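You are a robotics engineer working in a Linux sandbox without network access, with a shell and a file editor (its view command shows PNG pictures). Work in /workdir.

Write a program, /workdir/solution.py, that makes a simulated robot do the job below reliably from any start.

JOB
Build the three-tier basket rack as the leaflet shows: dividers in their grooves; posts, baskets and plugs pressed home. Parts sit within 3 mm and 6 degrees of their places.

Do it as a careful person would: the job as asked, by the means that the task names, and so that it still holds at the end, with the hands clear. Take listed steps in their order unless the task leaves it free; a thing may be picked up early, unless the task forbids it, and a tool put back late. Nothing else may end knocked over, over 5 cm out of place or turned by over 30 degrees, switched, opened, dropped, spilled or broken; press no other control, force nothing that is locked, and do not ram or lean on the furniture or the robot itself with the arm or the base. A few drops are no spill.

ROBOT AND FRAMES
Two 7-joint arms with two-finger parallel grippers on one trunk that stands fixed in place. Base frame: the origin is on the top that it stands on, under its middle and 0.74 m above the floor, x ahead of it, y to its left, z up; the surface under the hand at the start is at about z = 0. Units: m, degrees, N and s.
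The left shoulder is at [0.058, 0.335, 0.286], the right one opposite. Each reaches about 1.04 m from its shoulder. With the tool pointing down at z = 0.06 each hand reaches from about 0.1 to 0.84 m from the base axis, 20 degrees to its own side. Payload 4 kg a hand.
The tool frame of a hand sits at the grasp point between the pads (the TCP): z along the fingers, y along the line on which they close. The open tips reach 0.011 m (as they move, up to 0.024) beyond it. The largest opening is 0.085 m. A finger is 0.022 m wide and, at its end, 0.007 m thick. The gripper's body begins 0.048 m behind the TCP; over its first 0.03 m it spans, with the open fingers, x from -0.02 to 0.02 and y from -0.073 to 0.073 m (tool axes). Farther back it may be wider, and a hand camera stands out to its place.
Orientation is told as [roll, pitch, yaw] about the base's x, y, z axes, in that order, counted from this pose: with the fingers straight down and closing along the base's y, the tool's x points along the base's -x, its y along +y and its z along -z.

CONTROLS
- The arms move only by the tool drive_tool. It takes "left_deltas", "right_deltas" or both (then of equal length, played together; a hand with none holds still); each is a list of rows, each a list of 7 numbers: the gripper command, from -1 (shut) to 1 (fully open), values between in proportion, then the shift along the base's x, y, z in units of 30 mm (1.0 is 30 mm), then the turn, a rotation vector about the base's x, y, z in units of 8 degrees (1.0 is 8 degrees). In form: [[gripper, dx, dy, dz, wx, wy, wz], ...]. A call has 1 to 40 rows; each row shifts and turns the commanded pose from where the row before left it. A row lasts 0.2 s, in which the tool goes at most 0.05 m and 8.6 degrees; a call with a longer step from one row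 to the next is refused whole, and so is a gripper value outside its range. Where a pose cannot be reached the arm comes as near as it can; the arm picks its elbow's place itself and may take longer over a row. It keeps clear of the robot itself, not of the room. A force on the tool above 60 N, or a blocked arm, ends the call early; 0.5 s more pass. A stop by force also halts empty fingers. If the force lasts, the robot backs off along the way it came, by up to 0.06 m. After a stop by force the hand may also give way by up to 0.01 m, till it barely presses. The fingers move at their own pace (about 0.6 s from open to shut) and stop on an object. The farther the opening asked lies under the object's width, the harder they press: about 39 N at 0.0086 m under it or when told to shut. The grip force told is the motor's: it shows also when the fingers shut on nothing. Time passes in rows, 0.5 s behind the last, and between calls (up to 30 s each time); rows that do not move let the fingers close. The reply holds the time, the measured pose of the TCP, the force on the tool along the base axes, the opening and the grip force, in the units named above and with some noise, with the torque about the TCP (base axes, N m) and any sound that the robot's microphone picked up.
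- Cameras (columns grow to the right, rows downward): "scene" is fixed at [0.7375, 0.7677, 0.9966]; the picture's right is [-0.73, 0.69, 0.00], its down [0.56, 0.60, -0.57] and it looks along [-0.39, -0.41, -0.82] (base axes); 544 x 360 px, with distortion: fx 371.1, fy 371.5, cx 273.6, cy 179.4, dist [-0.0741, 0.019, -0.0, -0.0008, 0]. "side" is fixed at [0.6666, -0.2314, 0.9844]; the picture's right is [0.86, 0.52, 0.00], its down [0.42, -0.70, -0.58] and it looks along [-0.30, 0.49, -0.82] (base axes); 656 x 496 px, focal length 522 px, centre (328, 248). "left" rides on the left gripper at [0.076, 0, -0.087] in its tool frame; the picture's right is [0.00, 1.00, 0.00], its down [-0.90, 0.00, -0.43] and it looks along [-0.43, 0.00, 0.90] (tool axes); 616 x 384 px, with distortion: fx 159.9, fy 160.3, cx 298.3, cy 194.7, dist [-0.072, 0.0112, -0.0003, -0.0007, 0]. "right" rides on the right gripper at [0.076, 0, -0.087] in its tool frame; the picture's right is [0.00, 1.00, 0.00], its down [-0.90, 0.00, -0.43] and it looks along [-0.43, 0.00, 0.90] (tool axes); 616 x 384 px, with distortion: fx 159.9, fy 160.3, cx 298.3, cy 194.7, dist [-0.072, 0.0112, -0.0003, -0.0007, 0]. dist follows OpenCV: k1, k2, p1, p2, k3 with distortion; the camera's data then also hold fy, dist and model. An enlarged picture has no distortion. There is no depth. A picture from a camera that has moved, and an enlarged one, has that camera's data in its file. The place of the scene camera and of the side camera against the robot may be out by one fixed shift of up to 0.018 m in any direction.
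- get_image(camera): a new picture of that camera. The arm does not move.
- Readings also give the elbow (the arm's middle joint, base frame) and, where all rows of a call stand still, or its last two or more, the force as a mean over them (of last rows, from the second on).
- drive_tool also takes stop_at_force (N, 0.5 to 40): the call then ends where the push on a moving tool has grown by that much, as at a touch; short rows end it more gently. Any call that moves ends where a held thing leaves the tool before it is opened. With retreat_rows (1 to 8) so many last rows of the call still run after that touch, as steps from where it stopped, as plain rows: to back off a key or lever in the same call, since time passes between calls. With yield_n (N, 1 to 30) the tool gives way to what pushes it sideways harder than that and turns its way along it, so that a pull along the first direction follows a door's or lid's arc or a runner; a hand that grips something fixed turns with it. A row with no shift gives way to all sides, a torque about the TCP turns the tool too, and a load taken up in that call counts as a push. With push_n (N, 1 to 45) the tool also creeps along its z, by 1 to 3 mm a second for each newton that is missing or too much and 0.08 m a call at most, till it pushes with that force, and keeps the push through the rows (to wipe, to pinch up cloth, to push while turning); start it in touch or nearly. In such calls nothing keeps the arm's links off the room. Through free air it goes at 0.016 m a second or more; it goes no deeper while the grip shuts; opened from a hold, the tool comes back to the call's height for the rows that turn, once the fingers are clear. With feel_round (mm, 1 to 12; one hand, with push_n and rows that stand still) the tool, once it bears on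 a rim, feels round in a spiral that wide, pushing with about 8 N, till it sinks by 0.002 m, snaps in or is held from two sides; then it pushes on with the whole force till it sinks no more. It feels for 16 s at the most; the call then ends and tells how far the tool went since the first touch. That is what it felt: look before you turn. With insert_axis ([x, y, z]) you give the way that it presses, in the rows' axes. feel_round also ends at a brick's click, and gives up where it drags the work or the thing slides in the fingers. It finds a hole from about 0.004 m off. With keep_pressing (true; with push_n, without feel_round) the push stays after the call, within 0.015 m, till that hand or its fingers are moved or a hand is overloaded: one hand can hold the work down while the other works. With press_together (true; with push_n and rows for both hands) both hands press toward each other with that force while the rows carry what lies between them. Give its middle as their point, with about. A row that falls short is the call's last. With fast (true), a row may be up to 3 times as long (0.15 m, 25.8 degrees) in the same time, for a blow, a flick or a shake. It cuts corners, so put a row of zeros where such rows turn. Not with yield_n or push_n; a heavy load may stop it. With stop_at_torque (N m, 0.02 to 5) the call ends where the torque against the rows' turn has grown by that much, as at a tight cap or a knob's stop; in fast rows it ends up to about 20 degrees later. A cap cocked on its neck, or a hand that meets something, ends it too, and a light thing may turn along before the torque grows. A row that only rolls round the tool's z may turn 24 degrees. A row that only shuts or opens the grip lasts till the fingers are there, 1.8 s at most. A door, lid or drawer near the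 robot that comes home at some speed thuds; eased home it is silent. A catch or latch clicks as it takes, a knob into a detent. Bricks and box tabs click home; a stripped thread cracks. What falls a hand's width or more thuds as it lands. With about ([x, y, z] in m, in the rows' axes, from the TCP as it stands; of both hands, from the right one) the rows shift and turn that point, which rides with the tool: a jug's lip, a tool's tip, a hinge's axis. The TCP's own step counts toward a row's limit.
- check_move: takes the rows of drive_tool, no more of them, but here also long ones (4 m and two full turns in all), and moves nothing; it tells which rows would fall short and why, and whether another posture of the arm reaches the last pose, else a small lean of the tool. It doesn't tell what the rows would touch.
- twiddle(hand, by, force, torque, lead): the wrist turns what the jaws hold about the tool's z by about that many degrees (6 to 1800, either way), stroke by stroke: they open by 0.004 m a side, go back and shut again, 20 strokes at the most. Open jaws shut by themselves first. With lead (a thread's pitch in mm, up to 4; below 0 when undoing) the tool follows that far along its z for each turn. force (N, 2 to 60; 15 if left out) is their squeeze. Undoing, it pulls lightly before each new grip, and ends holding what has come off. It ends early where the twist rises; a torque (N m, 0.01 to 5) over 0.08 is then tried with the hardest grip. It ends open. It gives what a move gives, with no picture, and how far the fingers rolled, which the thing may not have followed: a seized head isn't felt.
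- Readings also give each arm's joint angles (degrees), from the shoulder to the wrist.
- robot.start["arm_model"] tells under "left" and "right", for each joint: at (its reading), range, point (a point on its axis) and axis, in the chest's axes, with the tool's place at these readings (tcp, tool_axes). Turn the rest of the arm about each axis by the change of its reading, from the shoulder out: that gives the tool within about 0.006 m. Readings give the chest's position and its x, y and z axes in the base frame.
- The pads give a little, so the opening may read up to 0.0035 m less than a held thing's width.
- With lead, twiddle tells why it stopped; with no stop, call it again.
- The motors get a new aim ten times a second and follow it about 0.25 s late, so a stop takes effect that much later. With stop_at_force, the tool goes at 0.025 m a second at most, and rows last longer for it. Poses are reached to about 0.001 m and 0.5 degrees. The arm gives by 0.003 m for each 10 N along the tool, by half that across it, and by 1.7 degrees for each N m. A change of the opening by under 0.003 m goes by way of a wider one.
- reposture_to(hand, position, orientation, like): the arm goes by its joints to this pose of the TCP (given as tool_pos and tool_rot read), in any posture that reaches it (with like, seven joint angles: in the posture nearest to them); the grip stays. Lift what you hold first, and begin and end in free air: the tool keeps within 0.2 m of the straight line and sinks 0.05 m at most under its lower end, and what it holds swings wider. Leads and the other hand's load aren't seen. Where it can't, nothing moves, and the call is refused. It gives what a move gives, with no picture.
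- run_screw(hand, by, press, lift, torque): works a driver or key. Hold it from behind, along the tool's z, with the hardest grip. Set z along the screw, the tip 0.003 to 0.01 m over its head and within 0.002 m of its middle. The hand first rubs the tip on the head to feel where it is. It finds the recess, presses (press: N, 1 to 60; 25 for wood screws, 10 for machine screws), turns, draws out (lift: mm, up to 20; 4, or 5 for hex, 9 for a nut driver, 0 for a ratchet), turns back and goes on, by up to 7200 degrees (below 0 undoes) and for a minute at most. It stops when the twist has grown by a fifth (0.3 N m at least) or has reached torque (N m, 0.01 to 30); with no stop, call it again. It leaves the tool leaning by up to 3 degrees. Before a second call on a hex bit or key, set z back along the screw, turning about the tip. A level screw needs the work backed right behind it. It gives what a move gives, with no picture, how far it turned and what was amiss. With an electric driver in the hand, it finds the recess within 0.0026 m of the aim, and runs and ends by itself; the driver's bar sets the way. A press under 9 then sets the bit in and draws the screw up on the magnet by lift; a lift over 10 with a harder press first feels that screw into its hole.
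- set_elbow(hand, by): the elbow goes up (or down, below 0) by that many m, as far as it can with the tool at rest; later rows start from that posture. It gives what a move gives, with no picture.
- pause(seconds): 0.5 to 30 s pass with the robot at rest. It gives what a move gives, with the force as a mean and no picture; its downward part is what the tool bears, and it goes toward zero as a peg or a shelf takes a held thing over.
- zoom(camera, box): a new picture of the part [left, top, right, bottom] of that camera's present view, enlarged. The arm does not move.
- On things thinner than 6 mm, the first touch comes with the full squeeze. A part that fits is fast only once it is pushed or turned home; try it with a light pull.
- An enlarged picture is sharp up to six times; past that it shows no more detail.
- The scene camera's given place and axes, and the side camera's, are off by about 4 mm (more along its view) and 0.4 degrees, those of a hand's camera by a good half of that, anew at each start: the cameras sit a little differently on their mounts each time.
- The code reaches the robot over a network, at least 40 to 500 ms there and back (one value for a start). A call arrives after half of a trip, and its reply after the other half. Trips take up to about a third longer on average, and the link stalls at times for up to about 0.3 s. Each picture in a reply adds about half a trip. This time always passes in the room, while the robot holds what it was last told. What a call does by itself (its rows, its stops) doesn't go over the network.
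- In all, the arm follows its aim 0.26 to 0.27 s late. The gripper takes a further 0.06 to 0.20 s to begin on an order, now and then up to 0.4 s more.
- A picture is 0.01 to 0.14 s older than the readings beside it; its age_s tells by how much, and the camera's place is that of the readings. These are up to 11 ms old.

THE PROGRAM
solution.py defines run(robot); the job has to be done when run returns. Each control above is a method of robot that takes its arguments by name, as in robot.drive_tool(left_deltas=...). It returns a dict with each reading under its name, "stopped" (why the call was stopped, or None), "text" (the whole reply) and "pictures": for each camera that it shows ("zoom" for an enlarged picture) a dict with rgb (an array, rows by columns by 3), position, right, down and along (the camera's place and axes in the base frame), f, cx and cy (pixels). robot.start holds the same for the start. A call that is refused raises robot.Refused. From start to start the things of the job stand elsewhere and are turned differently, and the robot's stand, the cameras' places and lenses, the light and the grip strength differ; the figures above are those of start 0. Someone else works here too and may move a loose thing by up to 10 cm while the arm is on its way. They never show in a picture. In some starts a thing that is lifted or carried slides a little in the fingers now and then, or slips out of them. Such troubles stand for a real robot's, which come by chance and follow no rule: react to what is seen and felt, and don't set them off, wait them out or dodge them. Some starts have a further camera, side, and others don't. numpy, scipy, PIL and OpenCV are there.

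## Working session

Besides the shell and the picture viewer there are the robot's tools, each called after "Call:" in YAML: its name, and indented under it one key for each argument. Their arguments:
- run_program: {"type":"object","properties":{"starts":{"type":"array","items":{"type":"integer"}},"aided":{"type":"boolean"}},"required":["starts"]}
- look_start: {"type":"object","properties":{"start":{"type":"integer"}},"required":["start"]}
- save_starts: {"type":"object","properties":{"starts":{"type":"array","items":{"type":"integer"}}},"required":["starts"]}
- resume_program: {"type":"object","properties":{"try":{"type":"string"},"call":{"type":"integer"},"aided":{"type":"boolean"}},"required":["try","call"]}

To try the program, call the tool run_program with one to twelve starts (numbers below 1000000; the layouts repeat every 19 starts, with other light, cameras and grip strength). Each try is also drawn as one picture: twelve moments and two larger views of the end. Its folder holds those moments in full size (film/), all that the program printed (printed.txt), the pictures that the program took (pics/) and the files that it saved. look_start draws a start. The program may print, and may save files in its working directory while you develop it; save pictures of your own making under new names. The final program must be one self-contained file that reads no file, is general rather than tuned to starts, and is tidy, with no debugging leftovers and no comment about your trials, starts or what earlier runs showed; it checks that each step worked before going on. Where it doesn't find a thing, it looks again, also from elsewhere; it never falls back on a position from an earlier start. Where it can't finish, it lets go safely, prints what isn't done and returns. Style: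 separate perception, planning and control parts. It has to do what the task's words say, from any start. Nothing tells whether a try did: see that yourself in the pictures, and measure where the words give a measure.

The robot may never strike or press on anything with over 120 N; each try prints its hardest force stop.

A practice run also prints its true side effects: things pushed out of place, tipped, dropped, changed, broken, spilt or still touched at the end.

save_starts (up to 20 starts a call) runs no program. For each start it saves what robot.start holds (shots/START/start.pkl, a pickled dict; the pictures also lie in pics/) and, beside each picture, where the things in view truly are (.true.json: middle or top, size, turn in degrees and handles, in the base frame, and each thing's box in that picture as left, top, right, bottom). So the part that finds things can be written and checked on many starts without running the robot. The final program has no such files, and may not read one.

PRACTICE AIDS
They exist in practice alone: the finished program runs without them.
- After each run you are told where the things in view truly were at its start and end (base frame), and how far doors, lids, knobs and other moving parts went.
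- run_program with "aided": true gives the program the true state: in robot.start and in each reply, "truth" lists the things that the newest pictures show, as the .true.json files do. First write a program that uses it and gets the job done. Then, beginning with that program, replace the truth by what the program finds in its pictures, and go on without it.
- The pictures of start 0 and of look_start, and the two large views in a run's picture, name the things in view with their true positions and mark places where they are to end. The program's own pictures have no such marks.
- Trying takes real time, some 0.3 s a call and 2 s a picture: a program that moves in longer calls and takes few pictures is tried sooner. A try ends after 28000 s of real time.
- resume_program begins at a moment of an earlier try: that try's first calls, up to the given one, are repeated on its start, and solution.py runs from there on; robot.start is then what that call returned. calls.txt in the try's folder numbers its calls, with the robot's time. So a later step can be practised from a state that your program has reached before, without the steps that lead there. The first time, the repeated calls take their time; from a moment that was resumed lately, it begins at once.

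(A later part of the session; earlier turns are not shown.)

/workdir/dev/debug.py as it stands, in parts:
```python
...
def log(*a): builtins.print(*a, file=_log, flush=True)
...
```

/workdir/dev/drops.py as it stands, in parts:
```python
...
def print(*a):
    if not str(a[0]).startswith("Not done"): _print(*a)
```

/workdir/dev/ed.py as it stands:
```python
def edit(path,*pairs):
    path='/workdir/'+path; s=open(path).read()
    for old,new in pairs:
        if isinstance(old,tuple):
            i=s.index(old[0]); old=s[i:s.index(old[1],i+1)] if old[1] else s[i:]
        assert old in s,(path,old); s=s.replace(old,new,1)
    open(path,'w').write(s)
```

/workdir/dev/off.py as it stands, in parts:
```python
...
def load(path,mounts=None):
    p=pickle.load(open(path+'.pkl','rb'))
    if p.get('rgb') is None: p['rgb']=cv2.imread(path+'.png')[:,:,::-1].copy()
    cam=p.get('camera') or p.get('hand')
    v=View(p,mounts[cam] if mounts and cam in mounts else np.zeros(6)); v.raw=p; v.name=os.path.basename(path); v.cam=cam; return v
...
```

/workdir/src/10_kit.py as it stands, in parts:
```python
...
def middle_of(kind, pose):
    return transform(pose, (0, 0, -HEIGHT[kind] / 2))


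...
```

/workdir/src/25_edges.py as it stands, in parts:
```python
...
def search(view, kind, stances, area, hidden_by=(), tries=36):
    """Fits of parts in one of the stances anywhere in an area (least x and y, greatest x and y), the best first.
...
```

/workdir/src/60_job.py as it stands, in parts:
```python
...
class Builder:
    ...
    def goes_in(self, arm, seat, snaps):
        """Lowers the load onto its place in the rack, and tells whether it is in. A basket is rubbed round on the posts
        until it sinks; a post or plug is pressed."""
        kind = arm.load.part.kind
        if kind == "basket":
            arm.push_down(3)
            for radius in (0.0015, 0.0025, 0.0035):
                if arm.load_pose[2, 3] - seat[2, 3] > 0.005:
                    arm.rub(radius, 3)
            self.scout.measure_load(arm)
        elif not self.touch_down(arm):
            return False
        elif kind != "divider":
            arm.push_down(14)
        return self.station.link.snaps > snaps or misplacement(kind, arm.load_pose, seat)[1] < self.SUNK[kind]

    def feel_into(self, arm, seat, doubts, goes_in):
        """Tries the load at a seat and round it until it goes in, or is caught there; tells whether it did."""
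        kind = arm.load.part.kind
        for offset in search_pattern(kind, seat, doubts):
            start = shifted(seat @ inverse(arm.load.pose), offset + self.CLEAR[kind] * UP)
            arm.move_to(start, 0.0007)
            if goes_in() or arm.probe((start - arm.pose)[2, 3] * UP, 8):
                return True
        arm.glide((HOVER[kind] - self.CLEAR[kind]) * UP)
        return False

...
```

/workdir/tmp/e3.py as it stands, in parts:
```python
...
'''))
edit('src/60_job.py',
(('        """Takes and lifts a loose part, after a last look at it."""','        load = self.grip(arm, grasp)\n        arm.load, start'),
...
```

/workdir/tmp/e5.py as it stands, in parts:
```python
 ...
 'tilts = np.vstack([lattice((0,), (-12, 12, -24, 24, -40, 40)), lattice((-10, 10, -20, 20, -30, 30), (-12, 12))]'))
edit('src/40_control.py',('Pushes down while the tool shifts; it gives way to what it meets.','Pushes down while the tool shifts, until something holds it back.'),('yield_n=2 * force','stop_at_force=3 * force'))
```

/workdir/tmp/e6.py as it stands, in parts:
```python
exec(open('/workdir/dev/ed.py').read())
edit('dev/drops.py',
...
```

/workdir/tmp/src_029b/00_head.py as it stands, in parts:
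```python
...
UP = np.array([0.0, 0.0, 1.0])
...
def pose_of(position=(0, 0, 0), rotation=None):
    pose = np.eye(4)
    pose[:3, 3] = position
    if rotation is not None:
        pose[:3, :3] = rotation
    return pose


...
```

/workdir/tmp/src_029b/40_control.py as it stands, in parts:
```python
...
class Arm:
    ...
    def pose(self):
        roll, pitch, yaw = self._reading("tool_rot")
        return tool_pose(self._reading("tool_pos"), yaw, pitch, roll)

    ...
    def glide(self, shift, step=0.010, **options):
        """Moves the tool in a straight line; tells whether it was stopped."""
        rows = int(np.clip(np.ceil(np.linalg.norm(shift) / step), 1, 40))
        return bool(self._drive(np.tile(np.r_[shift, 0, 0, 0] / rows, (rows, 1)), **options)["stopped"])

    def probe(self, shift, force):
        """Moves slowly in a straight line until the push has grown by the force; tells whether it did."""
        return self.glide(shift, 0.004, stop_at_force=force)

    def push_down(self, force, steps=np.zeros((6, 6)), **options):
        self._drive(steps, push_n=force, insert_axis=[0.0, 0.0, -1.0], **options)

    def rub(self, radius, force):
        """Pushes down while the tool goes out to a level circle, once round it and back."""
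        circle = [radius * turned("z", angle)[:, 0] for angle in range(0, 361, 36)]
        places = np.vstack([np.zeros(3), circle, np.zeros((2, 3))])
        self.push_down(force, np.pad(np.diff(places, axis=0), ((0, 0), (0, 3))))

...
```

```bash
cd /workdir && cat > tmp/push.py <<'EOF'
import re,glob,numpy as np
from collections import Counter
R=[]
for f in sorted(glob.glob('/workdir/runs/0[23][0129]_*/log.txt')):
    L=open(f).read().split('\n')
    for i,l in enumerate(L):
        m=re.search(r'@entered (post|plug) (\w+) at \[(.*)\]',l)
        if not m: continue
        j=i-1
        while not L[j].startswith('#'): j-=1
        if 'push=14' not in L[j]: R.append((f[14:25],m[1],m[2],None,None,False,np.array(m[3].split(),float),i)); continue
        k=j-1
        while not L[k].startswith('#'): k-=1
        z=lambda s: float(re.search(r'-> \[([^\]]*)\]',s)[1].split(',')[2]); F=float(re.search(r'F\[([^\]]*)\]',L[j])[1].split(',')[2])
        h=np.array(m[3].split(),float)
        R.append((f[14:25],m[1],m[2],h[2]+1000*(z(L[k])-z(L[j])),F,any('snap' in x for x in L[k:i]),h,i))
for kind in ('post','plug'):
    r=[x for x in R if x[1]==kind]; print(kind,Counter((x[2],x[5],'nopush' if x[4] is None else 'F<9' if x[4]<9 else 'F>9') for x in r))
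    s=[x for x in r if x[5]]; print(' snapped: touch h',np.percentile([x[3] for x in s],[0,5,25,50,75,95,100]).round(1),'end h',np.percentile([x[6][2] for x in s],[0,5,50,95,100]),'F',np.percentile([x[4] for x in s],[0,5,25,50,95]))
    for x in r:
        if not x[5] and (x[2]=='True' or (x[4] or 99)<9): print('  ',x[0],x[7],x[2],f'touch {x[3]:.1f} F {x[4]}',x[6])
EOF
python tmp/push.py; grep -h -A3 "push=14" runs/030_start84/log.txt | grep ">>" | cut -c1-250 | sort | uniq -c | sort -rn | head -5
```

```text
post Counter({('True', True, 'F>9'): 252, ('False', False, 'F>9'): 91, ('False', False, 'nopush'): 16, ('True', True, 'F<9'): 7, ('True', False, 'F>9'): 5, ('True', False, 'F<9'): 4, ('False', False, 'F<9'): 1})
 snapped: touch h [ 2.4  4.6  5.6  6.1  6.6  7.9 12.1] end h [-3.6  -0.91  0.    1.11  2.1 ] F [ 6.5 10.4 12.9 13.8 15.2]
   022_start59 282 True touch 10.9 F 6.6 [ 0.6 -0.6  1.6]
   022_start59 325 True touch 11.2 F 6.7 [-0.3 -0.2  2.1]
   029_start68 352 True touch 9.1 F 7.6 [-0.4 -0.2  1.5]
   029_start70 408 True touch 2.4 F 14.6 [ 0.4 -0.1  2.2]
   029_start70 497 True touch 4.5 F 14.6 [1.1 0.7 4.3]
   030_start74 1041 True touch -0.7 F 15.1 [ 0.9 -0.3 -1.7]
   030_start78 720 True touch -1.1 F 12.6 [-4.5  3.3 -1.4]
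   030_start84 531 False touch 11.2 F 5.6 [0.9 0.1 5.1]
   030_start84 632 True touch 12.2 F 5.2 [-1.   0.9 -1.5]
   030_start84 1036 True touch -1.4 F 14.9 [ 0.7  5.5 -2.1]
plug Counter({('True', True, 'F>9'): 57, ('False', False, 'F>9'): 10, ('True', False, 'F>9'): 2, ('True', False, 'F<9'): 1})
 snapped: touch h [1.5 3.6 4.5 4.8 5.2 6.4 8.5] end h [-2.7  -1.92 -0.5   0.4   1.7 ] F [10.1  12.08 13.1  14.1  15.22]
   022_start60 703 True touch 8.3 F 5.3 [-3.3 -0.4  3.3]
   022_start61 728 True touch -0.4 F 14.0 [-0.6 -0.1 -2.3]
   029_start62 687 True touch 9.1 F 11.2 [ 0.4 -0.9  3.8]
      6       >> heard: snap
```

```bash
cd /workdir && python - <<'EOF'
exec(open('/workdir/dev/ed.py').read())
edit('src/40_control.py',('    def rub(self','''    def press_home(self, force):
        """Pushes down until something snaps, or the tool sinks no more."""
        snaps = self.link.snaps
        for _ in range(3):
            height = self.pose[2, 3]
            self.push_down(force)
            if self.link.snaps > snaps or self.pose[2, 3] > height - 0.0015:
                break

    def rub(self'''))
edit('src/60_job.py',('''            arm.push_down(14)
        return self.station''','''            arm.press_home(14)
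        return self.station'''),
('''until it goes in, or is caught there; tells''','until it goes in; tells'),
('''            if goes_in() or arm.probe((start - arm.pose)[2, 3] * UP, 8):
                return True
''','''            if goes_in():
                return True
            arm.glide(((start - arm.pose)[2, 3] + 0.003) * UP, 0.005)
'''))
EOF
grep -n "self.force\|\.force" src/*.py; cat > tmp/finds.py <<'EOF'
exec(open('/workdir/dev/off.py').read())
import re
out=[]
for f in sorted(glob.glob('/workdir/runs/0[23][0129]_*/log.txt')):
    L=open(f).read().split('\n'); d=os.path.dirname(f)
    for i,l in enumerate(L):
        m=re.search(r'@pin_down (\w+) ([\d.]+) \[(.*?)\] \[(.*?)\] mid \[(.*?)\]',l)
        if not m: continue
        ns=[int(re.match(r'#(\d+)',x)[1]) for x in L[:i] if ' zoom ' in x][-3:]
        T=pickle.load(open(f'{d}/c{ns[-1]:04d}.pkl','rb'))['readings'].get('truth') or []
        allT=[np.array(re.search(r'\[(.*?)\]',x)[1].split(','),float) for x in L[:i+3] if 'TRUE' in x and m[1] in x]
        mid=np.array(m[5].split(),float)/1000
        e=min([np.linalg.norm(mid-t) for t in allT]+[9])
        P=pose_of(np.array(m[3].split(),float)/1000,Rotation.from_euler('xyz',np.array(m[4].split(),float),degrees=True).as_matrix())
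        out.append(dict(d=d,ns=ns,kind=m[1],sup=float(m[2]),e=e,P=P,found='@find' in L[i+1] and 'None' not in L[i+1],line=i))
pickle.dump(out,open('/workdir/tmp/finds.pk','wb'))
for k in ('post','divider','plug'):
    r=[x for x in out if x['kind']==k]
    print(k,'true',np.sort([x['sup'] for x in r if x['e']<.008])); print('   near',np.sort([x['sup'] for x in r if .008<=x['e']<.03])); print('   false',len([1 for x in r if x['e']>=.03]),np.sort([x['sup'] for x in r if x['e']>=.03])[-14:])
    print('   false finds',[(x['d'][-11:],x['line'],x['sup'],(middle_of(k,x['P'])*1000).round().tolist(),round(x['e']*1000)) for x in r if x['e']>=.008 and x['found'] and k!='plug'])
EOF
python tmp/finds.py
```

```text
post true [0.25 0.41 0.44 0.44 0.46 0.47 0.47 0.47 0.47 0.47 0.48 0.48 0.48 0.48 0.48 0.48 0.49 0.5  0.5  0.5  0.51 0.52 0.52 0.53 0.53 0.54 0.54 0.55 0.56 0.56 0.57 0.57 0.57
 0.58 0.58 0.58 0.58 0.58 0.59 0.59 0.59 0.6  0.62 0.62 0.62 0.62 0.62 0.62 0.63 0.63 0.63 0.63 0.63 0.64 0.64 0.64 0.64 0.65 0.65 0.65 0.66 0.66 0.66 0.66 0.66 0.67
 0.67 0.67 0.67 0.67 0.67 0.68 0.68 0.68 0.7  0.71 0.71 0.71 0.71 0.72 0.73 0.74 0.74 0.74 0.74 0.75 0.76 0.76 0.76 0.76 0.76 0.76 0.77 0.77 0.77 0.77 0.77 0.78 0.78
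 0.78 0.78 0.78 0.78 0.78 0.79 0.79 0.8  0.8  0.81 0.81 0.82 0.83 0.83 0.83 0.83]
   near [0.09 0.11 0.12 0.14 0.14 0.14 0.15 0.23 0.26 0.27 0.32 0.35 0.45 0.56 0.6 ]
   false 256 [0.39 0.39 0.39 0.4  0.4  0.4  0.41 0.41 0.41 0.42 0.43 0.44 0.46 0.47]
   false finds [('021_start39', 366, 0.44, [112.0, 471.0, 14.0], 164), ('029_start69', 480, 0.45, [201.0, 137.0, 20.0], 12), ('029_start69', 592, 0.56, [202.0, 135.0, 22.0], 10), ('029_start70', 363, 0.6, [183.0, 148.0, 58.0], 12), ('030_start78', 984, 0.4, [112.0, 763.0, 9.0], 414), ('030_start78', 1003, 0.46, [48.0, 728.0, 38.0], 408), ('030_start79', 698, 0.41, [132.0, 252.0, 41.0], 96), ('030_start84', 732, 0.43, [113.0, 10.0, 15.0], 146), ('030_start84', 884, 0.41, [113.0, 754.0, 11.0], 361), ('030_start84', 900, 0.47, [50.0, 732.0, 33.0], 346), ('030_start85', 1310, 0.41, [215.0, 511.0, 14.0], 154)]
divider true [0.3  0.34 0.38 0.4  0.42 0.42 0.43 0.43 0.43 0.43 0.43 0.44 0.44 0.44 0.44 0.45 0.46 0.48 0.48 0.48 0.48 0.49 0.49 0.49 0.5  0.5  0.5  0.52 0.52 0.53 0.53 0.53 0.54
 0.54 0.54 0.54 0.54 0.54 0.54 0.54 0.54 0.54 0.55 0.55 0.55 0.55 0.55 0.56 0.56 0.56 0.56 0.56 0.57 0.57 0.57 0.58 0.58 0.59 0.59 0.6  0.6  0.6  0.61 0.61 0.61 0.61
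 0.62 0.62 0.62 0.62 0.63 0.63 0.63 0.63 0.64 0.64 0.64 0.64 0.64 0.64 0.64 0.64 0.65 0.66 0.66 0.66 0.66 0.67 0.67 0.67 0.67 0.68 0.71 0.73]
   near [0.13 0.17 0.17 0.17 0.18 0.19 0.19 0.2  0.2  0.2  0.2  0.21 0.21 0.21 0.21 0.21 0.22 0.22 0.23 0.29 0.31 0.32 0.32 0.33 0.33 0.34 0.41 0.47 0.5 ]
   false 25 [0.21 0.21 0.21 0.21 0.22 0.22 0.22 0.22 0.23 0.34 0.35 0.38 0.4  0.47]
   false finds [('021_start43', 183, 0.5, [357.0, 358.0, 57.0], 13), ('030_start76', 579, 0.47, [372.0, 502.0, 27.0], 12)]
plug true [0.44 0.47 0.48 0.48 0.49 0.49 0.5  0.5  0.51 0.51 0.52 0.52 0.54 0.54 0.54 0.54 0.55 0.55 0.56 0.57 0.58 0.58 0.58 0.58 0.58 0.59 0.59 0.6  0.6  0.6  0.6  0.6  0.61
 0.61 0.61 0.62 0.65 0.65 0.69 0.75 0.75 0.75 0.82]
   near []
   false 31 [0.52 0.54 0.58 0.59 0.62 0.67 0.71 0.72 0.74 0.74 0.76 0.76 0.78 0.79]
   false finds []
```

```bash
cd /workdir && for r in 78 79; do echo == $r; grep -n "PRINT\|@DROP\|@find\|TRUE short post.*tilt [1-9][0-9]\|TRUE grey.*tilt [1-9]\|@entered\|use=[pm]\|@inspect" runs/030_start$r/log.txt | awk -F: '$1>200' | sed 's/  */ /g; s/on the .* basket: //' | cut -c1-120 | head -42; done
```

```text
== 78
201: @inspect divider off [1.2 0.8] (0.2s)
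213: @DROP post at [0.3503 0.0334 0.1919]
217:PRINT post the post slipped from the fingers
231: @find post [324.8 112.2 118. ] [ 0. 0. -0.6] (5.3s)
250: @entered post True at [0.5 0.5 1.1]
266: @DROP post at [0.3282 0.0348 0.2003]
271:PRINT post the post slipped from the fingers
283: @find post [273.1 102.3 118.2] [ 0. 0. -0.7] (5.3s)
301: @entered post True at [-0.8 0. 2.1]
318: @DROP post at [0.3014 0.3744 0.2368]
322:PRINT post the post slipped from the fingers
336: @inspect None (2.1s)
361: TRUE short post [0.221, 0.358, 0.035] yaw -95.0 tilt 90
431: @find post [169. 363.4 36.2] [-180. 89. -5.2] (42.1s)
432: @choose_grasp ===== post [0.169 0.3634 0.0362] left hold 0.62 use=pass open=0.031 cost 8.41 (1.8s)
444: TRUE grey divider [0.398, 0.054, 0.301] yaw -169.0 tilt 21
445: TRUE short post [0.385, 0.048, 0.289] yaw -23.0 tilt 78
468: TRUE grey divider [0.272, 0.403, 0.184] yaw -31.0 tilt 89
478:PRINT post the post is held by its other end
486: TRUE grey divider [0.438, 0.078, 0.27] yaw -177.0 tilt 51
487: TRUE short post [0.42, 0.078, 0.266] yaw 164.0 tilt 94
511:PRINT post the post was missed: the fingers met something
519:PRINT post the post was put down
522: TRUE grey divider [0.32, 0.149, 0.013] yaw -106.0 tilt 90
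523: TRUE short post [0.302, 0.082, 0.02] yaw -106.0 tilt 90
534: @find post [354.2 67.4 22.3] [ 0. 89.9 -16.3] (6.4s)
561: @entered post False at [-0. 0.8 16.4]
570: TRUE short post [0.352, 0.426, 0.02] yaw 101.0 tilt 90
580: @inspect None (2.2s)
581:PRINT post the post is not in its place
592: @inspect None (2.1s)
604: @find post [403.4 436.9 21.6] [ 0. 90. 11.] (7.5s)
619: TRUE grey divider [0.211, 0.28, 0.055] yaw 97.0 tilt 3
636: @entered post False at [ 0. -0.1 -8.4]
640: @entered post False at [ 3.4 0.1 -8.7]
644: @entered post False at [-2.9 -0.2 -8.6]
650: @entered post False at [ 1.3 2.6 -8.1]
654: @entered post False at [-1.8 -3.1 -8.3]
658: @entered post False at [-2.1 2.5 -8.6]
662: @entered post False at [ 1.4 -3.2 -8.2]
665:PRINT post the post did not go in
684: @entered post False at [-0.8 -0.2 -7.9]
== 79
201: @inspect divider off [2.7 0.4] (0.2s)
214: @DROP post at [0.3392 0.082 0.2091]
218:PRINT post the post slipped from the fingers
231: @find post [306.7 147.6 118.3] [ 0. 0. -0.6] (4.4s)
251: @entered post True at [ 0.5 -0.1 1.6]
270: @DROP post at [0.3001 0.3791 0.258 ]
274:PRINT post the post slipped from the fingers
277: TRUE short post [0.219, 0.39, 0.035] yaw 91.0 tilt 90
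286: @inspect None (2.1s)
317: @find post [167.5 389.5 36.7] [180. 90. 1.2] (14.7s)
332: @DROP post at [0.3622 0.0547 0.2448]
337:PRINT post the post slipped from the fingers
340: TRUE short post [0.305, 0.199, 0.02] yaw -160.0 tilt 90
349: @find post [287.8 249.2 20.7] [180. 89.7 -69.9] (5.4s)
350: @choose_grasp ===== post [0.2878 0.2492 0.0207] left hold 0.62 use=pass open=0.031 cost 8.51 (9.6s)
365: TRUE short post [0.4, 0.042, 0.267] yaw 18.0 tilt 52
366: TRUE short post [0.216, 0.39, 0.035] yaw 92.0 tilt 90
403: @entered post True at [1.2 1.2 0.1]
423: @DROP post at [0.3512 0.213 0.2378]
428:PRINT post the post slipped from the fingers
440: @find post [345.5 269.3 118.3] [ 0. 0. -0.5] (4.8s)
458: @entered post True at [-0. -0.4 1.1]
475: @DROP post at [0.2901 0.3013 0.2013]
479:PRINT post the post slipped from the fingers
482: TRUE short post [0.213, 0.362, 0.035] yaw -102.0 tilt 90
594:PRINT post reposture_to was refused: it found no way there; nothing moved
700: @find post [132.5 304.8 41.1] [180. 89.7 -90. ] (44.3s)
717: @DROP post at [0.4151 0.1289 0.1947]
721:PRINT post the post slipped from the fingers
724: TRUE short post [0.404, 0.26, 0.034] yaw -3.0 tilt 90
734: @find post [407.9 312.9 35.9] [180. 89.9 -93.1] (5.5s)
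761: @entered post True at [ 0. 0.4 -0.5]
790: @DROP pink basket at [0.254 0.0793 0.2429]
794:PRINT pink basket the pink basket slipped from the fingers
808: @find pink basket [272.4 99.4 71.8] [10. -0.8 9.2] (0.3s)
824: @inspect post off [6.9 2. ] (2.1s)
832: @inspect divider off [2.6 0.8] (0.2s)
836: @inspect divider off [1.6 1.3] (0.2s)
837:PRINT pink basket a part under it is no longer home
848: @inspect post off [7.3 2.2] (1.9s)
867: @inspect post off [3.1 0.4] (0.2s)
880: @inspect divider off [2.5 0.7] (0.2s)
```

```bash
cd /workdir; ls; wc -l src/*.py; cat dev/build
```

```text
dev
pics
runs
shots
solution.py
src
start0
tmp
   120 src/00_head.py
   206 src/10_kit.py
   265 src/20_perception.py
   330 src/25_edges.py
   749 src/30_planning.py
   258 src/40_control.py
   249 src/50_scout.py
   381 src/60_job.py
  2558 total
#!/bin/bash
# dev/build            -> final file;   dev/build extra.py ... -> with debug and extras appended
cd /workdir
if [ $# -eq 0 ]; then cat src/*.py > solution.py; else cat src/*.py dev/debug.py "$@" > solution.py; fi
python -c "import ast;ast.parse(open('solution.py').read())" && wc -l solution.py
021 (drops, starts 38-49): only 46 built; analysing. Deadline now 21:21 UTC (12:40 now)
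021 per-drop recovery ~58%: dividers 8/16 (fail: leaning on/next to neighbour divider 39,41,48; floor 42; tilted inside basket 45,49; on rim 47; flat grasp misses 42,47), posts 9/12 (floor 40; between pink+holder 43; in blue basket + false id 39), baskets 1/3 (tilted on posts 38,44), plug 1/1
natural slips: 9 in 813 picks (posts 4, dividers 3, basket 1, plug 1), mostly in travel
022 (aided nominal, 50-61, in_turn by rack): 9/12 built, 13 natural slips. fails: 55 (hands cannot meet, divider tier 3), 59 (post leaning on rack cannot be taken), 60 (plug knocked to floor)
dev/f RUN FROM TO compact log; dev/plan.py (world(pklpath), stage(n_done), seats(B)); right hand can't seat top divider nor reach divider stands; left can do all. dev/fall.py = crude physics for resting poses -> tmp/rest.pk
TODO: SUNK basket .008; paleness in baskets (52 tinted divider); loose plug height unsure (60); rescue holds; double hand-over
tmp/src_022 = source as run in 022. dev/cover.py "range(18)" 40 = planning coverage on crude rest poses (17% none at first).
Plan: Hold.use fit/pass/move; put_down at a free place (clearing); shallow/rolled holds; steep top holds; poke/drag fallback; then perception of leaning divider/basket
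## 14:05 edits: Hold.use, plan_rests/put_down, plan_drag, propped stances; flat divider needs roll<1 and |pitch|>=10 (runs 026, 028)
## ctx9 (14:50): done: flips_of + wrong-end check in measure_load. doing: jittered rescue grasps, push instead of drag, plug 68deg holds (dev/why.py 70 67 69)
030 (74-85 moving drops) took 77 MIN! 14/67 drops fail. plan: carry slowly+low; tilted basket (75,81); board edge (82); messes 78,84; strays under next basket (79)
```

```bash
cd /workdir; cat src/60_job.py
```

```text
# ======================================================================================
# The job
# ======================================================================================

class Builder:
    """Takes the leaflet's steps."""

    # How far above its seat a part is clear of it, and how high it may seem when it is in: a divider may have slid in the fingers.
    CLEAR = {"post": 0.019, "plug": 0.0175, "basket": 0.017, "divider": HOVER["divider"]}
    SUNK = {"post": 0.005, "plug": 0.005, "basket": 0.008, "divider": 0.029}
    MOST_FAILURES = 12

    def __init__(self, robot):
        self.workshop = Workshop()
        self.station = Station(robot, self.workshop)
        self.scout = Scout(self.station, self.workshop)
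        self.steps = leaflet()
        self.slots = [slot for step in self.steps for slot in step]
        self.loss = None

    @property
    def due_slots(self):
        """The open slots of the first step that is not done."""
        return next(filter(None, ([slot for slot in step if not slot.done] for step in self.steps)), [])

    @property
    def loaded_arm(self):
        return next((arm for arm in self.station.arms.values() if arm.load), None)

    def seat_of(self, slot):
        return self.workshop.basket(slot.base).pose @ slot.pose

    def build(self):
        self.scout.survey()
        failures = Counter()
        while slots := self.due_slots:
            try:
                self.advance(slots)
            except Trouble as trouble:
                print(f"{slots[0].name}: {trouble}")
                failures[slots[0].name] += 1
                if failures[slots[0].name] > self.MOST_FAILURES:
                    raise Hopeless("a step keeps failing") from trouble
                if self.loaded_arm:
                    self.loaded_arm.load.doubts += 1
                elif isinstance(trouble, Lost):
                    self.workshop.parts.remove(trouble.part)
                    self.loss = trouble

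    def advance(self, slots):
        """Does what is next for the open slots. A part with which the hand keeps failing is put down, and looked at anew."""
        if self.loss:
            self.find_again(slots)
        elif self.loaded_arm and self.loaded_arm.load.doubts > 2:
            raise Lost(self.put_down(self.loaded_arm), "was put down")
        elif any(slot.part for slot in slots):
            self.secure(next(slot for slot in slots if slot.part))
        else:
            self.fill_one(slots)

    def find_again(self, slots):
        """Looks for the lost part, which may have dropped into a slot."""
        seats = [self.seat_of(slot) for slot in slots]
        part = self.scout.find(self.loss.part.kind, self.loss.part.colour, self.loss.place, seats)
        self.loss = None
        for slot, seat in zip(slots, seats):
            if part and has_entered(part.kind, part.pose, seat):
                slot.part = part

    def fill_one(self, slots):
        kind, colour, base = slots[0].kind, slots[0].colour, self.workshop.basket(slots[0].base)
        seats = [self.seat_of(slot) for slot in slots]
        if not self.loaded_arm:
            hand, grasp = self.choose_grasp(kind, colour, seats)
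            if kind == "basket" and grasp.part.pose[2, 3] < base.pose[2, 3] + BASKET_HEIGHT:
                self.check_tier(slots[0], hand, grasp)
            self.fetch(hand, grasp, seats)
        if self.loaded_arm.load.hold.use != "fit":
            self.hand_over(self.loaded_arm, seats)
        self.insert(self.loaded_arm, *self.bring(self.loaded_arm, base, slots))

    def check_tier(self, slot, hand, grasp):
        """Looks whether the tier under a basket's slot is whole, and aims the slot at the tops of its posts. The hand looks
        turned as it will hold the basket, so that its camera errs alike both times. If the basket had gone astray, it may
        have struck the dividers."""
        arm, base = self.station.arms[hand], self.workshop.basket(slot.base)
        posts, dividers = ([below for below in self.slots if (below.base, below.kind) == (slot.base, kind)] for kind in ("post", "divider"))
        load = Load(grasp.part, inverse(grasp.hold.pose), grasp.hold)
        plan = plan_seat(arm.planner, grasp.posture, load, [self.seat_of(slot)])
        poses = self.scout.measure_posts(base, [post.pose for post in posts], hand, plan and yaw_of(plan[1] @ grasp.hold.pose))
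        poses += [self.scout.inspect("divider", "", self.seat_of(divider)) for divider in dividers if grasp.part.examined]
        for below, pose in zip(posts + dividers, poses):
            below.done = pose is not None and is_home(below.kind, pose, self.seat_of(below))
        if not all(below.done for below in posts + dividers):
            raise Trouble("a part under it is no longer home")
        slot.pose = fit_on_points(pose_of(TIER * UP), SOCKETS, transform(inverse(base.pose), np.array(poses)[:4, :3, 3]))

    # --- Taking a part ---

    def plan_taking(self, part, seats, most=np.inf):
        """The hand and grasp that suit a part best, or None."""
        grasps = {}
        for hand, arm in self.station.arms.items():
            passing = PASSING if lean_of(part.pose) > 12 and can_seat(self.station.other(hand).planner, part, seats) else DETOUR
            grasps[hand] = plan_grasp(arm.planner.alone(), arm.posture, part, seats, passing=passing, most=most)
        return self.station.handiest(grasps, 0.6)

    def choose_grasp(self, kind, colour, seats):
        """The hand and grasp for one of the loose parts. If none can be taken, one is drawn into the open."""
        if not self.workshop.loose(kind, colour) and not self.scout.find(kind, colour, None, seats):
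            raise Hopeless(f"a {colour or 'further'} {kind} is not to be seen")
        for part in self.workshop.in_turn(kind, colour):
            if plan := self.plan_taking(part, seats):
                return plan
            if part.examined and kind != "basket" and self.drag(part):
                raise Lost(part, "was drawn into the open")
        raise Lost(part, "cannot be taken where it is thought to be")

    def touch(self, hand, stroke, beyond):
        """Brings a shut finger's tip down on a part; gives the arm, and whether it met the part before it was so far beyond."""
        arm = self.station.use(hand)
        arm.set_opening(0)
        arm.travel(shifted(stroke.pose, stroke.retreat), stroke.posture)
        return arm, arm.probe(-stroke.retreat - beyond * unit(stroke.retreat), 3)

    def drag(self, part):
        """Pushes a part along with a finger tip, or draws it along under the tip; tells whether a hand could get at it."""
        plan = self.station.handiest({hand: plan_drag(arm.planner.alone(), arm.posture, part) for hand, arm in self.station.arms.items()})
        if plan:
            (arm, on_top), stroke = self.touch(*plan, 0.004), plan[1]
            if on_top:
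                arm.wipe(stroke.shift, 3)
            else:
                arm.probe(stroke.shift, 5)
            arm.glide(stroke.retreat)
            arm.planner.shunned.append(stroke.pose)
        return bool(plan)

    def approach(self, hand, grasp, aside=0.0):
        """Brings the open hand to where it starts for a grasp, or so far beside that; gives the arm."""
        arm = self.station.use(hand)
        arm.set_opening(grasp.hold.opening)
        above = shifted(grasp.pose, grasp.retreat + aside * grasp.pose[:3, 1])
        arm.travel(above, arm.linkage.solve(above, near=grasp.posture)[0][0])
        return arm

    def fetch(self, hand, grasp, seats):
        """Takes and lifts a loose part, after a last look at it. Plugs may stand so close together that the grasp depends on that look."""
        part, kind = grasp.part, grasp.part.kind
        arm = self.approach(hand, grasp, 0.06 * (kind == "divider" and not part.examined))
        if not part.examined and not self.scout.confirm(hand, part):
            raise Lost(part, "is not where it was seen")
        plugs = [plug for plug in self.workshop.loose("plug") if plug is not part and gap_between(plug.pose, grasp.pose) < 0.07]
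        if [plug for plug in plugs if self.scout.confirm(hand, plug)]:
            grasp = plan_grasp(arm.planner, arm.posture, part, seats) or grasp
            self.approach(hand, grasp)
        part.examined = False
        load = self.grip(arm, grasp)
        arm.load, start = load, arm.pose
        if arm.probe(grasp.retreat, 12):
            arm.probe((start - arm.pose)[:3, 3], 4)
            self.let_go(arm, load.taken_from, False)
            raise Lost(part, "does not come free")

    def grip(self, arm, grasp):
        """Moves the open fingers round a part and shuts them on it; gives the load."""
        hold, way = grasp.hold, -unit(grasp.retreat)
        arm.move_to(shifted(grasp.pose, grasp.retreat))
        goal = shifted(grasp.pose, -0.008 * hold.feels * way)
        arm.probe((goal - arm.pose)[:3, 3], 6)
        blocked = (goal - arm.pose)[:3, 3] @ way > 0.003
        if not blocked:
            if gap_between(goal, arm.pose) > 0.0012:
                arm.move_to(goal)
            if hold.feels:
                arm.probe(0.012 * way, 2.5)
            arm.set_opening(0)
        if blocked or abs(arm.opening - hold.width) > min(0.004, 0.6 * hold.width):
            width = arm.opening
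            arm.planner.shunned.append(grasp.pose)
            arm.set_opening(hold.opening)
            arm.glide(grasp.retreat)
            raise Lost(grasp.part, "was missed: the fingers " + ("met something" if blocked else f"shut at {width * 1000:.0f} mm"))
        miss = (inverse(arm.pose) @ grasp.pose)[:3, 3] * (1, 0, 1)
        return Load(grasp.part, shifted(inverse(hold.pose), miss), hold, int(lean_of(grasp.part.pose) > 2), grasp.part.pose @ grasp.turn)

    def hand_over(self, giver, seats):
        """Passes a part that was picked up from a fall to the other hand, which takes it by its top.
        Each try holds the part out in another way. A part that cannot be passed on is put down in the open."""
        taker, load = self.station.other(giver.hand), giver.load
        self.station.use(giver.hand)
        offer = (load.hold.use == "pass" and can_seat(taker.planner, load.part, seats)
                 and plan_offer(giver.planner, taker.planner, giver.posture, taker.posture, load, seats))
        if not offer:
            raise Lost(self.put_down(giver), "was moved into the open")
        giver.planner.shunned.append(offer[0])
        giver.travel(*offer)
        self.scout.measure_load(giver)
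        grasp = plan_grasp(self.station.mind(taker.hand).planner, taker.posture, load.part, seats, True)
        if grasp is None:
            raise Trouble(f"the {taker.hand} hand cannot get at the {load.part.name}")
        taker.set_opening(grasp.hold.opening)
        taker.travel(shifted(grasp.pose, grasp.retreat), grasp.posture)
        taken = self.grip(taker, grasp)
        giver.load, taker.load = None, replace(taken, doubts=1)
        giver.set_opening(load.hold.opening)
        giver.glide(-0.06 * giver.pose[:3, 2])

    # --- Putting it in ---

    def bring(self, arm, base, slots):
        """Carries the load above one of the slots; gives that slot and the part's pose in it."""
        kind = arm.load.part.kind
        for _ in range(3):
            plan = plan_seat(self.station.use(arm.hand).planner, arm.posture, arm.load, [self.seat_of(slot) for slot in slots])
            if plan is None:
                raise Lost(self.put_down(arm), f"cannot be brought to its place by the {arm.hand} hand")
            which, seat, posture = plan
            local, before = inverse(base.pose) @ seat, arm.load.pose
            arm.travel(shifted(seat @ inverse(before), HOVER[kind] * UP), posture)
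            self.scout.measure_load(arm)
            if angle_between(before, arm.load.pose) < 5:
                break
        if kind != "basket":
            self.scout.measure_basket(base, self.station.cameras[arm.hand].view(transform(base.pose, HOLES), 2))
        return slots[which], base.pose @ local

    def touch_down(self, arm):
        return arm.probe(-(self.CLEAR[arm.load.part.kind] + 0.008) * UP, 4)

    def goes_in(self, arm, seat, snaps):
        """Lowers the load onto its place in the rack, and tells whether it is in. A basket is rubbed round on the posts
        until it sinks; a post or plug is pressed."""
        kind = arm.load.part.kind
        if kind == "basket":
            arm.push_down(3)
            for radius in (0.0015, 0.0025, 0.0035):
                if arm.load_pose[2, 3] - seat[2, 3] > 0.005:
                    arm.rub(radius, 3)
            self.scout.measure_load(arm)
        elif not self.touch_down(arm):
            return False
        elif kind != "divider":
            arm.press_home(14)
        return self.station.link.snaps > snaps or misplacement(kind, arm.load_pose, seat)[1] < self.SUNK[kind]

    def feel_into(self, arm, seat, doubts, goes_in):
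        """Tries the load at a seat and round it until it goes in; tells whether it did."""
        kind = arm.load.part.kind
        for offset in search_pattern(kind, seat, doubts):
            start = shifted(seat @ inverse(arm.load.pose), offset + self.CLEAR[kind] * UP)
            arm.move_to(start, 0.0007)
            if goes_in():
                return True
            arm.glide(((start - arm.pose)[2, 3] + 0.003) * UP, 0.005)
        arm.glide((HOVER[kind] - self.CLEAR[kind]) * UP)
        return False

    def insert(self, arm, slot, seat):
        """Sets the load into its place and lets go of it there. Only what has snapped home is done with."""
        snaps = self.station.link.snaps
        if not self.feel_into(arm, seat, arm.load.doubts, lambda: self.goes_in(arm, seat, snaps)):
            raise Trouble(f"the {arm.load.part.name} did not go in")
        slot.part = self.let_go(arm, seat, True)
        slot.done = slot.kind in ("post", "plug") and self.station.link.snaps > snaps

    def let_go(self, arm, pose, fitted):
        part, hold, arm.load = arm.load.part, arm.load.hold, None
        part.pose, part.fitted = pose, fitted
        arm.set_opening(hold.opening)
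        arm.glide(HOVER[part.kind] * UP)
        return part

    def secure(self, slot):
        """Makes sure by sight and by pressing on it that the part in a slot is home."""
        part, height = slot.part, np.inf
        kind, seat = part.kind, turned_like(part.kind, self.seat_of(slot), part.pose)
        for _ in range(4):
            pose = self.scout.inspect(kind, part.colour, seat)
            slot.part, part.fitted = None, False
            if pose is None:
                raise Lost(part, "is not in its place")
            part.pose, part.examined = pose, True
            if not has_entered(kind, pose, seat):
                break
            if (height < 0.0015 and lean_of(pose) < 1.5) or (is_home(kind, pose, seat) and (height < 0.004 or kind == "divider")):
                part.pose, part.fitted, part.examined = shifted(seat, (pose - seat)[:3, 3] * (1, 1, 0)), True, False
                slot.part, slot.done = part, True
                return
            if kind == "post" and lean_of(pose) > 1.5:
                self.set_straight(part, seat)
            height = self.press(part, seat[2, 3] - pose[2, 3], self.workshop.basket(slot.base))
        raise Trouble(f"the {part.name} is not home")

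    def set_straight(self, post, seat):
        """Grips a post that leans in its socket, and stands it upright."""
        plan = self.plan_taking(post, [seat])
        if plan is None:
            raise Trouble("no hand can get at a post that leans")
        arm, grasp = self.approach(*plan), plan[1]
        load = self.grip(arm, grasp)
        post.pose = level_pose((*seat[:2, 3], post.pose[2, 3]), yaw_of(post.pose @ grasp.turn))
        try:
            arm.move_to(post.pose @ inverse(load.pose))
        finally:
            arm.set_opening(grasp.hold.opening)
            arm.glide(grasp.retreat)

    def press(self, part, sink, base):
        """Presses a finger tip on the middle of a part that should sink by so much; gives how far it stayed above that."""
        place = transform(part.pose, (0, 0, FLOOR_LEVEL if part.kind == "basket" else 0))
        plan = self.station.handiest({hand: plan_press(arm.planner.alone(), arm.posture, place, [part, base])
                                      for hand, arm in self.station.arms.items()})
        if plan is None:
            raise Trouble(f"no hand reaches the top of the {part.name}")
        (arm, touched), stroke = self.touch(*plan, 0.004 - sink), plan[1]
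        if touched:
            arm.push_down(14)
        height = arm.pose[2, 3] - stroke.pose[2, 3] - sink
        arm.glide(stroke.retreat + 0.02 * UP)
        return height if touched else np.inf

    # --- Letting go without a result ---

    def suits(self, arm, pose):
        """Whether the load could be taken straight to a slot if it rested at the pose."""
        arm.load.part.pose = pose
        plan = self.plan_taking(arm.load.part, [self.seat_of(slot) for slot in self.due_slots], DETOUR)
        arm.load.part.pose = arm.load_pose
        return plan is not None

    def put_down(self, arm):
        """Sets the load into a holder or on the board, if it can be where it is easily taken again."""
        kind, planner = arm.load.part.kind, self.station.use(arm.hand).planner
        rests = list(plan_rests(planner, arm.posture, arm.load))
        for pose, posture, in_holder in itertools.chain((rest for rest in rests if self.suits(arm, settled(kind, rest[0]))), rests):
            if planner.route(arm.posture, posture, arm.opening, arm.load):
                arm.travel(shifted(pose @ inverse(arm.load.pose), HOVER[kind] * UP), posture)
                if not in_holder:
                    arm.probe(-(HOVER[kind] + 0.008) * UP, 3)
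                elif not self.feel_into(arm, pose, 2, lambda: self.touch_down(arm) and (arm.load_pose - pose)[2, 3] < self.SUNK[kind]):
                    continue
                return self.let_go(arm, pose, False)
        raise Trouble(f"there is no place to put the {arm.load.part.name} down")

    def lower(self, arm):
        """Lowers the load where it is, until something bears it."""
        for _ in range(4):
            if arm.probe(-0.12 * UP, 4):
                break
        self.let_go(arm, arm.load_pose, False)

    def finish(self):
        """Leaves both hands empty and clear of the work."""
        for release in (self.put_down, self.lower):
            if self.loaded_arm:
                with reporting():
                    release(self.loaded_arm)
        for hand in HANDS:
            with reporting():
                self.station.park(hand)


@contextmanager
def reporting():
    try:
        yield
    except (Trouble, Hopeless) as trouble:
        print(f"Stopped: {trouble}.")


def run(robot):
    builder = Builder(robot)
    with reporting():
        builder.build()
    builder.finish()
    for slot in builder.slots:
        if not slot.done:
            print(f"Not done: the {slot.name}.")
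    if not builder.due_slots:
        print("The rack is built.")
```

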